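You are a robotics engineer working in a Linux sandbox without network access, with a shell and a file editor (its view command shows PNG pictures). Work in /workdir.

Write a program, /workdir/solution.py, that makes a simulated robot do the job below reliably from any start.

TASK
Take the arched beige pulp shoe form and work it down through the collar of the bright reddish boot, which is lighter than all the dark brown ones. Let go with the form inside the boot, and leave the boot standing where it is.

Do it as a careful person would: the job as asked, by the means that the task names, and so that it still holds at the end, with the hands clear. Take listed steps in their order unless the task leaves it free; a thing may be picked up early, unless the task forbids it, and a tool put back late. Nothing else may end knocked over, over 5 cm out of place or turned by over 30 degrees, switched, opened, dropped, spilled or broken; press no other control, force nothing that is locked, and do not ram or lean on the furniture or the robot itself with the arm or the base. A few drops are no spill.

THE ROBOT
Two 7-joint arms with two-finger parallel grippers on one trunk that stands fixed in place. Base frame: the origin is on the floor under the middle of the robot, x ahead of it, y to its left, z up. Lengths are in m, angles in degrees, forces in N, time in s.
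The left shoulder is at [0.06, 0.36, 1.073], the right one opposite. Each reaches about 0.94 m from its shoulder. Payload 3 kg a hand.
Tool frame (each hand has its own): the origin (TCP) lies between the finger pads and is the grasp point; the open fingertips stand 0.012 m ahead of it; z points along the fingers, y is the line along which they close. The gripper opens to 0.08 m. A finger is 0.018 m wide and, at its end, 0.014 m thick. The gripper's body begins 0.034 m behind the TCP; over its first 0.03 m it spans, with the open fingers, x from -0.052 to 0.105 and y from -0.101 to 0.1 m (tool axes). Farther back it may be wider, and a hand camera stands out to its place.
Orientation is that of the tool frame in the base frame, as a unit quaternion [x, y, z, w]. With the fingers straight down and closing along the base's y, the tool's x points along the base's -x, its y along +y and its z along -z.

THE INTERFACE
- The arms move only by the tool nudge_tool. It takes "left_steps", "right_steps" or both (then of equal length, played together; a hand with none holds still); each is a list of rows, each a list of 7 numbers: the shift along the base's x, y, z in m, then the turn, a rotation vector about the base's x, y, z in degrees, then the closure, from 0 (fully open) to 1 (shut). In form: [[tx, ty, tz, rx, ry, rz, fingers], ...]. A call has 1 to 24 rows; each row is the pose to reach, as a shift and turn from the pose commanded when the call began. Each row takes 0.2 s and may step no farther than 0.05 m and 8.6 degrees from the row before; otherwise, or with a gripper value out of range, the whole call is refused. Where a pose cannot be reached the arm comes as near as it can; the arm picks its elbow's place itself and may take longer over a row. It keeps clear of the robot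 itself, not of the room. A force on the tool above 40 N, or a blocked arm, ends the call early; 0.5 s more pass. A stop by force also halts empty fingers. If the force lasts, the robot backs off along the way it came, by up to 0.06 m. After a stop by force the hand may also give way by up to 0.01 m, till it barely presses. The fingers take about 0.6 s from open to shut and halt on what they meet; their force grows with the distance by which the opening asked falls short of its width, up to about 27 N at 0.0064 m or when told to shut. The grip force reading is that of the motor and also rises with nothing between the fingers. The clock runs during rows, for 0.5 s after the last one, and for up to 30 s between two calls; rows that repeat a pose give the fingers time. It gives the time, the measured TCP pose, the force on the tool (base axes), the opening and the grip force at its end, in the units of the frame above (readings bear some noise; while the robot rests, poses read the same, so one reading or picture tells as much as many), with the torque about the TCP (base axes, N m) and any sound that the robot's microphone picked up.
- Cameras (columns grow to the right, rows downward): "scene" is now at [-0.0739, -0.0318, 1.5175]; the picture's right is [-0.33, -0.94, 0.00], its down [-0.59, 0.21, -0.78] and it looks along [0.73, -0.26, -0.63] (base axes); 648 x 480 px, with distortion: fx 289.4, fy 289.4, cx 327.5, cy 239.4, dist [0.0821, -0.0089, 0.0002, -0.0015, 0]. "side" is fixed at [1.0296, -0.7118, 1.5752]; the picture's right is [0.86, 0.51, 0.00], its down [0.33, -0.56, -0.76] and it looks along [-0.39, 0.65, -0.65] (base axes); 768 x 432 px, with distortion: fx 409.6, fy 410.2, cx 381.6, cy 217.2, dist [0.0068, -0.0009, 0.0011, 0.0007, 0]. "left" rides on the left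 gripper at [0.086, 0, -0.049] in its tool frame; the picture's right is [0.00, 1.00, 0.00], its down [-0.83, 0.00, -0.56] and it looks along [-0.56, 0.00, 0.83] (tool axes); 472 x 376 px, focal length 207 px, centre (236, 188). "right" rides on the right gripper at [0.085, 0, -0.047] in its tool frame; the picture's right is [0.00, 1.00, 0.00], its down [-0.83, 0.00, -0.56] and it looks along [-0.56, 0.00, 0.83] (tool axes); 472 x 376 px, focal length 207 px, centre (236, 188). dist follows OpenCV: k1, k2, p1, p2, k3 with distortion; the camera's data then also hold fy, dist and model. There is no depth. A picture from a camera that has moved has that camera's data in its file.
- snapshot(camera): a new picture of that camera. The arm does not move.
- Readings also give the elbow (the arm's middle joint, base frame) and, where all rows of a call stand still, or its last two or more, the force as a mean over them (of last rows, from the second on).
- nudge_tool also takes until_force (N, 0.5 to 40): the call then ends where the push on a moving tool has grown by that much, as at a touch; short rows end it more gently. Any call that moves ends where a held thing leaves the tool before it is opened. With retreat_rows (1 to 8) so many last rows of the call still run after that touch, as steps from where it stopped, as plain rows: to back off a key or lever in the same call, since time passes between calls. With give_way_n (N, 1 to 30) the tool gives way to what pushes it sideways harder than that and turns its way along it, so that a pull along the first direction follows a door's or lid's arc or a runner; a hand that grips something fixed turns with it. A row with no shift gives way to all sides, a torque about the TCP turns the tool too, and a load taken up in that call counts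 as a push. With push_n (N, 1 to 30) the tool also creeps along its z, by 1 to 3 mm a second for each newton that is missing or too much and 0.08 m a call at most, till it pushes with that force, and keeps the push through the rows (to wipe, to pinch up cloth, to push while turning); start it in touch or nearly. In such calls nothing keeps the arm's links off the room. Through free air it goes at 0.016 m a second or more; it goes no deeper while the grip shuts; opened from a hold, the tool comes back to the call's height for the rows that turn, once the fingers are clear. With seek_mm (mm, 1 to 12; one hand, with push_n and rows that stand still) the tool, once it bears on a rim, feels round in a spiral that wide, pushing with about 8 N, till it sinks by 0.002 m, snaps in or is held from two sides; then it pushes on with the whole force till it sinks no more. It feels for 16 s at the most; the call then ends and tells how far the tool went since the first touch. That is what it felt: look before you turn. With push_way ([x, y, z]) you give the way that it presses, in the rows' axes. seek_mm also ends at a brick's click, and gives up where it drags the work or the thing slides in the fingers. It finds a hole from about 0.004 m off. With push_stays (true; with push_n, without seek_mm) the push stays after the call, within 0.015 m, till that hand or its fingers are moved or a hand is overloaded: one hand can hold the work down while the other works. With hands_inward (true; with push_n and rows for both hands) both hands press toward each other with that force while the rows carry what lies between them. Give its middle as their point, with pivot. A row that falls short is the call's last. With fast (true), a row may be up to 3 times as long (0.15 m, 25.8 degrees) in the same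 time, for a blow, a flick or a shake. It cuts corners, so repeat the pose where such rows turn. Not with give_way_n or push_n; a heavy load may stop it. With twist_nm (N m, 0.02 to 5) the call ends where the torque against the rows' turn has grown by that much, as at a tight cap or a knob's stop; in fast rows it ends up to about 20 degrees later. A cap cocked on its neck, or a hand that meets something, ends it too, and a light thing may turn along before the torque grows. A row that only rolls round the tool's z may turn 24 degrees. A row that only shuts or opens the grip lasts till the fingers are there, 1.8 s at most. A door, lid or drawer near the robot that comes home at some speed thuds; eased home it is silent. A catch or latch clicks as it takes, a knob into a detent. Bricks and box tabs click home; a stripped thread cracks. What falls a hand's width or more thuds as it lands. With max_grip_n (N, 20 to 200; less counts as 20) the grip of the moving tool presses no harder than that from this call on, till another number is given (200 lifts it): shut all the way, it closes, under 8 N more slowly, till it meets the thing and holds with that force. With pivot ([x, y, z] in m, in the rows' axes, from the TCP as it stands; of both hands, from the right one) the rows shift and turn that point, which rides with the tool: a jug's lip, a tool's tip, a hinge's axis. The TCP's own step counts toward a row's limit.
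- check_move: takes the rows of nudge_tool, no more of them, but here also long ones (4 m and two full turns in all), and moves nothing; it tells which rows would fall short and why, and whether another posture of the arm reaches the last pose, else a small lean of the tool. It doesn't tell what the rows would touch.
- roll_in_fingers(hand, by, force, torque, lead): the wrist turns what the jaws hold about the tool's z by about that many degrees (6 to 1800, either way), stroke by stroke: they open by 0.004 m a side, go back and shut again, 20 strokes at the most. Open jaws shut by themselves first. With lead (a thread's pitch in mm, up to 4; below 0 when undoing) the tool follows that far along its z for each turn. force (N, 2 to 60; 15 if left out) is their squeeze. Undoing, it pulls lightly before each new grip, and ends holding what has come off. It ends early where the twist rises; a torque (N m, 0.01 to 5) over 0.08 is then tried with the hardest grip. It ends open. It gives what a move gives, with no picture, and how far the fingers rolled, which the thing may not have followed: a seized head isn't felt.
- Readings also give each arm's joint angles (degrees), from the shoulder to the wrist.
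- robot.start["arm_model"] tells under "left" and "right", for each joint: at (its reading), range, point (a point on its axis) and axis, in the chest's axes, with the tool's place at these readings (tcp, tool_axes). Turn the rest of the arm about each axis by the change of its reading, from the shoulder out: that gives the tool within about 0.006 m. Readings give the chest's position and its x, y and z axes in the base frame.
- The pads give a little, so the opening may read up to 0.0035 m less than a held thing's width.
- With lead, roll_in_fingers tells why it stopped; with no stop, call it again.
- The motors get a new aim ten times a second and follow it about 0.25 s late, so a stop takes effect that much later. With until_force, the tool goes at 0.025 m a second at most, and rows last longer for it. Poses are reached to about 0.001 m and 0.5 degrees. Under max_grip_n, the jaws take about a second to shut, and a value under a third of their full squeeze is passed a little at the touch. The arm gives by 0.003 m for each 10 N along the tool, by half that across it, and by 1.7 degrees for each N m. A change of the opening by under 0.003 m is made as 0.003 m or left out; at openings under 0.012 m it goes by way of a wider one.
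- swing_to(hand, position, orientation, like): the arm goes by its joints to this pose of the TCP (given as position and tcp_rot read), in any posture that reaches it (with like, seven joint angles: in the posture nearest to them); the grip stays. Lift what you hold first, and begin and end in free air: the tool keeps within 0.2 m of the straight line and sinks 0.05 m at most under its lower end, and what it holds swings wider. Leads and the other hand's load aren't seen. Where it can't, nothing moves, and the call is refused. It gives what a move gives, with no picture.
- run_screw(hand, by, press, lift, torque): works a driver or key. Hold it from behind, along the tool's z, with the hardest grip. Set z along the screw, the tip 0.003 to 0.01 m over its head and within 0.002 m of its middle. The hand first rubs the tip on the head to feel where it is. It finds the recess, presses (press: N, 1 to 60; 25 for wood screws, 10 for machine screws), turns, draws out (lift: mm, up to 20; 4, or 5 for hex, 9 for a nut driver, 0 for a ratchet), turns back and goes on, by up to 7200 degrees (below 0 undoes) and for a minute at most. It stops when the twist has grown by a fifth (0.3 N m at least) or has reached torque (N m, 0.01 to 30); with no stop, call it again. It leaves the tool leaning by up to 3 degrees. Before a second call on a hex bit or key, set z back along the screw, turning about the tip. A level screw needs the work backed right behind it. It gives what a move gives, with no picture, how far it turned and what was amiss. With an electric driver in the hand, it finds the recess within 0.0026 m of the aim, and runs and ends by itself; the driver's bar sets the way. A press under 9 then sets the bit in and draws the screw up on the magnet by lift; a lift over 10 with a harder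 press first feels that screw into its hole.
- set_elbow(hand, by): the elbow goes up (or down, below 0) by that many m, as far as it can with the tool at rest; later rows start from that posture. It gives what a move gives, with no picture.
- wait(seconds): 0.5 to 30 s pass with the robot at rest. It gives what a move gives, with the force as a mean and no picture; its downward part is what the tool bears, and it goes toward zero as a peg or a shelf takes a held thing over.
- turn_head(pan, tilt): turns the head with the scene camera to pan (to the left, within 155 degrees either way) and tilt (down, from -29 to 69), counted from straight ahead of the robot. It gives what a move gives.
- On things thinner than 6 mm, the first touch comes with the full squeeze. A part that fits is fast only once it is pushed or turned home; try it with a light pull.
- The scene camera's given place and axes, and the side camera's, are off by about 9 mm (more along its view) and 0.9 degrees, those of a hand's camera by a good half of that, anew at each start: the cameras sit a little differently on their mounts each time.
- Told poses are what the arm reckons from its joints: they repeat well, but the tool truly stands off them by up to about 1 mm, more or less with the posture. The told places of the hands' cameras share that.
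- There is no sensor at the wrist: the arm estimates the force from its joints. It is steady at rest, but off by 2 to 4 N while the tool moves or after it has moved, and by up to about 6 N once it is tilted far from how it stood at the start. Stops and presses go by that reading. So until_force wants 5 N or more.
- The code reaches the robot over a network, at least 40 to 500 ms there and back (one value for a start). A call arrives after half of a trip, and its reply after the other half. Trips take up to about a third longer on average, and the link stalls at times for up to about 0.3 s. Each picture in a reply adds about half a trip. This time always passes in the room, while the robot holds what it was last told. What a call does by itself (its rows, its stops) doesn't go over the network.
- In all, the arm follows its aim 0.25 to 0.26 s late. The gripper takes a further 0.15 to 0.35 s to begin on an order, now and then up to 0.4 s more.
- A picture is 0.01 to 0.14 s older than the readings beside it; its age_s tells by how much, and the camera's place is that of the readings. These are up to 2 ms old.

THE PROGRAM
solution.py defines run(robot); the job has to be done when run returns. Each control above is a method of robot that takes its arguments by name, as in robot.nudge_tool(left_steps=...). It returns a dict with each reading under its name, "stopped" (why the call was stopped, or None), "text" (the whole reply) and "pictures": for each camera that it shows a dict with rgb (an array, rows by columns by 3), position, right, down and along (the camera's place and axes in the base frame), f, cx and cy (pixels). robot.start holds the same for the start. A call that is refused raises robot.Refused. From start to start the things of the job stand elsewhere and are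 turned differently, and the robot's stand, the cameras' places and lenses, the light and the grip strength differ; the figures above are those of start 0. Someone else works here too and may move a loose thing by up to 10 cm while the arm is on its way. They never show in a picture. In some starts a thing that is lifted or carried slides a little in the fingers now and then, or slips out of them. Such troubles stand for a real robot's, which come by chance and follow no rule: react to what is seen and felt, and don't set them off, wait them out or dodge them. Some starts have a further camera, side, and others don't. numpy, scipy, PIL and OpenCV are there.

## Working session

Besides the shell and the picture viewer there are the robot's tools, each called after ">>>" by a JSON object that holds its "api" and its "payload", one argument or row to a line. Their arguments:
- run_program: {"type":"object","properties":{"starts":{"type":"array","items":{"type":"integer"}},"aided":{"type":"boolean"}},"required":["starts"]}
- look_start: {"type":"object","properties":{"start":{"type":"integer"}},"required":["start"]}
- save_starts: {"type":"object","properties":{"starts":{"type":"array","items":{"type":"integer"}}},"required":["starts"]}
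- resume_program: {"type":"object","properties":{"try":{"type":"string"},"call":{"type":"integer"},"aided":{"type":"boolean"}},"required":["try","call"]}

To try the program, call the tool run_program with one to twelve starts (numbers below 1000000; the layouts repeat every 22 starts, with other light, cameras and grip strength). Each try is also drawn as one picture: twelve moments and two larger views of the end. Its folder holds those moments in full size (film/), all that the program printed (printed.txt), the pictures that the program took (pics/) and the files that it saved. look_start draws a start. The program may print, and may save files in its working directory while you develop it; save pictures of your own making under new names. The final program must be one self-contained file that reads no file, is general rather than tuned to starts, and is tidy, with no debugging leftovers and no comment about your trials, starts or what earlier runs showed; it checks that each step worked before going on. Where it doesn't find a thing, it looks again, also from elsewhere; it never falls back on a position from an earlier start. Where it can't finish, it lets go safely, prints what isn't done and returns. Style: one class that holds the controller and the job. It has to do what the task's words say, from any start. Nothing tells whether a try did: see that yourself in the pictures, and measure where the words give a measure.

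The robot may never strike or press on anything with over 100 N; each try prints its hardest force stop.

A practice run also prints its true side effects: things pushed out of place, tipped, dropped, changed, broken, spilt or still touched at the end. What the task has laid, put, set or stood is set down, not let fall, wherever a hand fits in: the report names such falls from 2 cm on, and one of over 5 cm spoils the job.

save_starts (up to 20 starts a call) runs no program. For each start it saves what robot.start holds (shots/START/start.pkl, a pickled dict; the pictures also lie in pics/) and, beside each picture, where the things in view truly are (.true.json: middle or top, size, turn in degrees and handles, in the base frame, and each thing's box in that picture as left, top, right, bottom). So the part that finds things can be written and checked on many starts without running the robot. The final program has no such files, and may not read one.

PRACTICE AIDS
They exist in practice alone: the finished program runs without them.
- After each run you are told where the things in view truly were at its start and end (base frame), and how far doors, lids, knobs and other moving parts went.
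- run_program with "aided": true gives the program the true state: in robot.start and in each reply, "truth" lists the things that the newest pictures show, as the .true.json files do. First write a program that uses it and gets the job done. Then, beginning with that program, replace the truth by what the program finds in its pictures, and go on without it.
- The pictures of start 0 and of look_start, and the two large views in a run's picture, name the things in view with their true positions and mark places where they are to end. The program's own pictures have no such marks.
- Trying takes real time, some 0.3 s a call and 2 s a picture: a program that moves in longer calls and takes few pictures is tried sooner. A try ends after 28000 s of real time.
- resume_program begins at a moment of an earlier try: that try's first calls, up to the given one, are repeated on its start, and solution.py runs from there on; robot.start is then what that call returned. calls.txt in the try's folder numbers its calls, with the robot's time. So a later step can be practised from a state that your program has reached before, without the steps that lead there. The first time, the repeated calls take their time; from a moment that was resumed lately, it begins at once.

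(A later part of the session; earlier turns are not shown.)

View /workdir/runs/038_start396761/film.png

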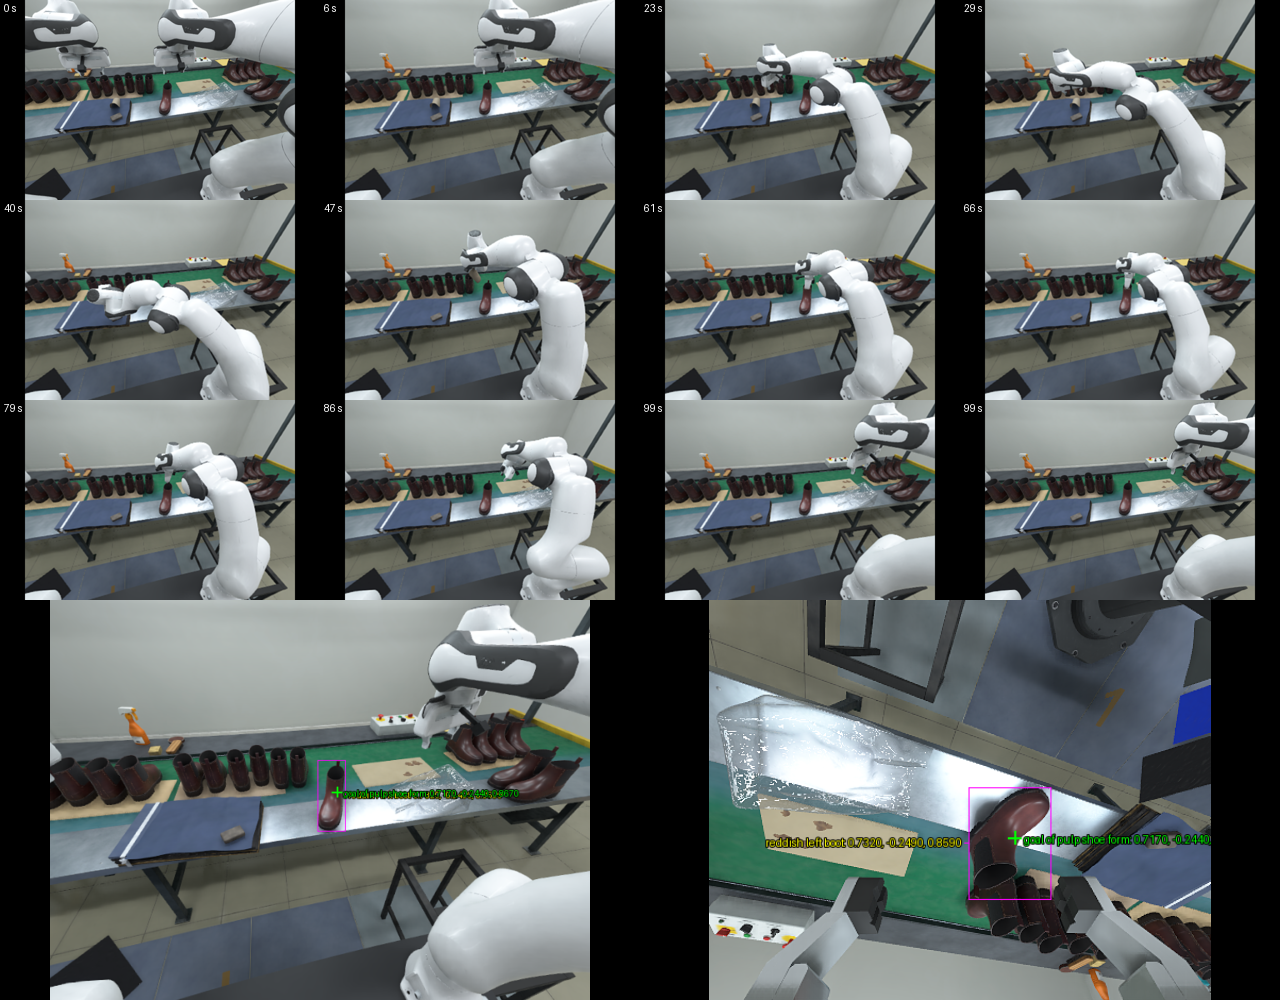

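```bash
cd /workdir; for d in runs/037_* runs/038_*; do echo "$d: $(cat $d/printed.txt | tr '\n' '|')"; done; ls runs/038_start396761/pics runs/038_start396761/film; grep -nE "open\(|truth|pickle|np\.load|imread|imwrite" solution.py
```

```text
runs/037_start112557: Done: the form lies in the boot.|
runs/037_start117662: Done: the form lies in the boot.|
runs/037_start213708: Done: the form lies in the boot.|
runs/037_start292669: Done: the form lies in the boot.|
runs/037_start300656: Done: the form lies in the boot.|
runs/037_start310069: Done: the form lies in the boot.|
runs/037_start349127: Done: the form lies in the boot.|
runs/037_start350030: Done: the form lies in the boot.|
runs/037_start411979: Done: the form lies in the boot.|
runs/037_start420670: Done: the form lies in the boot.|
runs/037_start751346: Done: the form lies in the boot.|
runs/038_start141105: Done: the form lies in the boot.|
runs/038_start371925: Done: the form lies in the boot.|
runs/038_start393860: Done: the form lies in the boot.|
runs/038_start396761: Done: the form lies in the boot.|
runs/038_start405254: Done: the form lies in the boot.|
runs/038_start527109: Done: the form lies in the boot.|
runs/038_start540800: Done: the form lies in the boot.|
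runs/038_start562222: Done: the form lies in the boot.|
runs/038_start630760: Done: the form lies in the boot.|
runs/038_start662525: Done: the form lies in the boot.|
runs/038_start708223: Done: the form lies in the boot.|
runs/038_start396761/film:
00_0s.png
01_6s.png
02_23s.png
03_29s.png
04_40s.png
05_47s.png
06_61s.png
07_66s.png
08_79s.png
09_86s.png
10_99s.png
11_99s.png

runs/038_start396761/pics:
000_left.json
000_left.png
000_right.json
000_right.png
000_scene.json
000_scene.png
000_side.json
000_side.png
004_right.json
004_right.png
007_right.json
007_right.png
009_right.json
009_right.png
011_right.json
011_right.png
015_right.json
015_right.png
018_right.json
018_right.png
020_right.json
020_right.png
023_right.json
023_right.png
026_right.json
026_right.png
031_right.json
031_right.png
036_right.json
036_right.png
039_right.json
039_right.png
060_right.json
060_right.png
062_right.json
062_right.png
065_right.json
065_right.png
067_right.json
067_right.png
```

```bash
cd /workdir; python3 - <<'E'
import glob
from PIL import Image, ImageDraw
ds=sorted(glob.glob('runs/037_*')+glob.glob('runs/038_*'))
W,H=300,239
sheet=Image.new('RGB',(W*6,H*4))
for i,d in enumerate(ds):
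    p=sorted(glob.glob(d+'/pics/*_right.png'))[-1]
    im=Image.open(p).convert('RGB').resize((W,H))
    ImageDraw.Draw(im).text((4,4),d.split('start')[-1],fill=(255,255,0))
    sheet.paste(im,((i%6)*W,(i//6)*H))
sheet.save('/tmp/final_ends.png')
E
cmp solution.py old/final1.py && echo unchanged
```

```text
unchanged
```

View /tmp/final_ends.png

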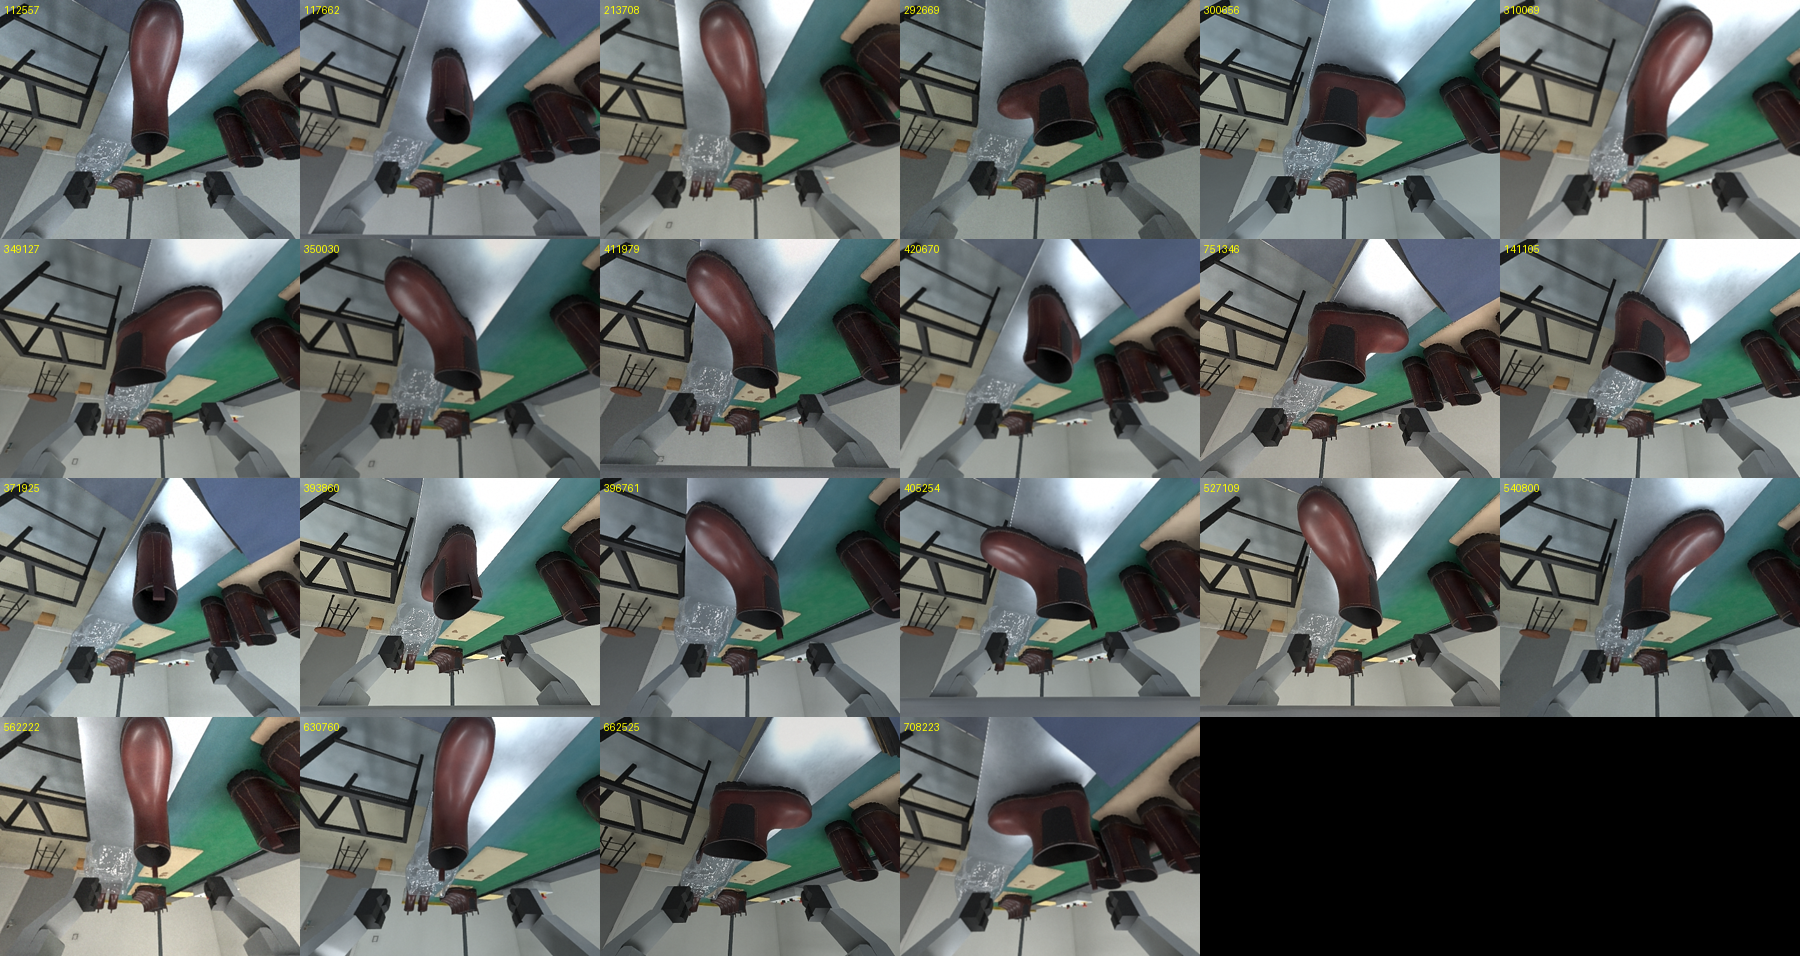

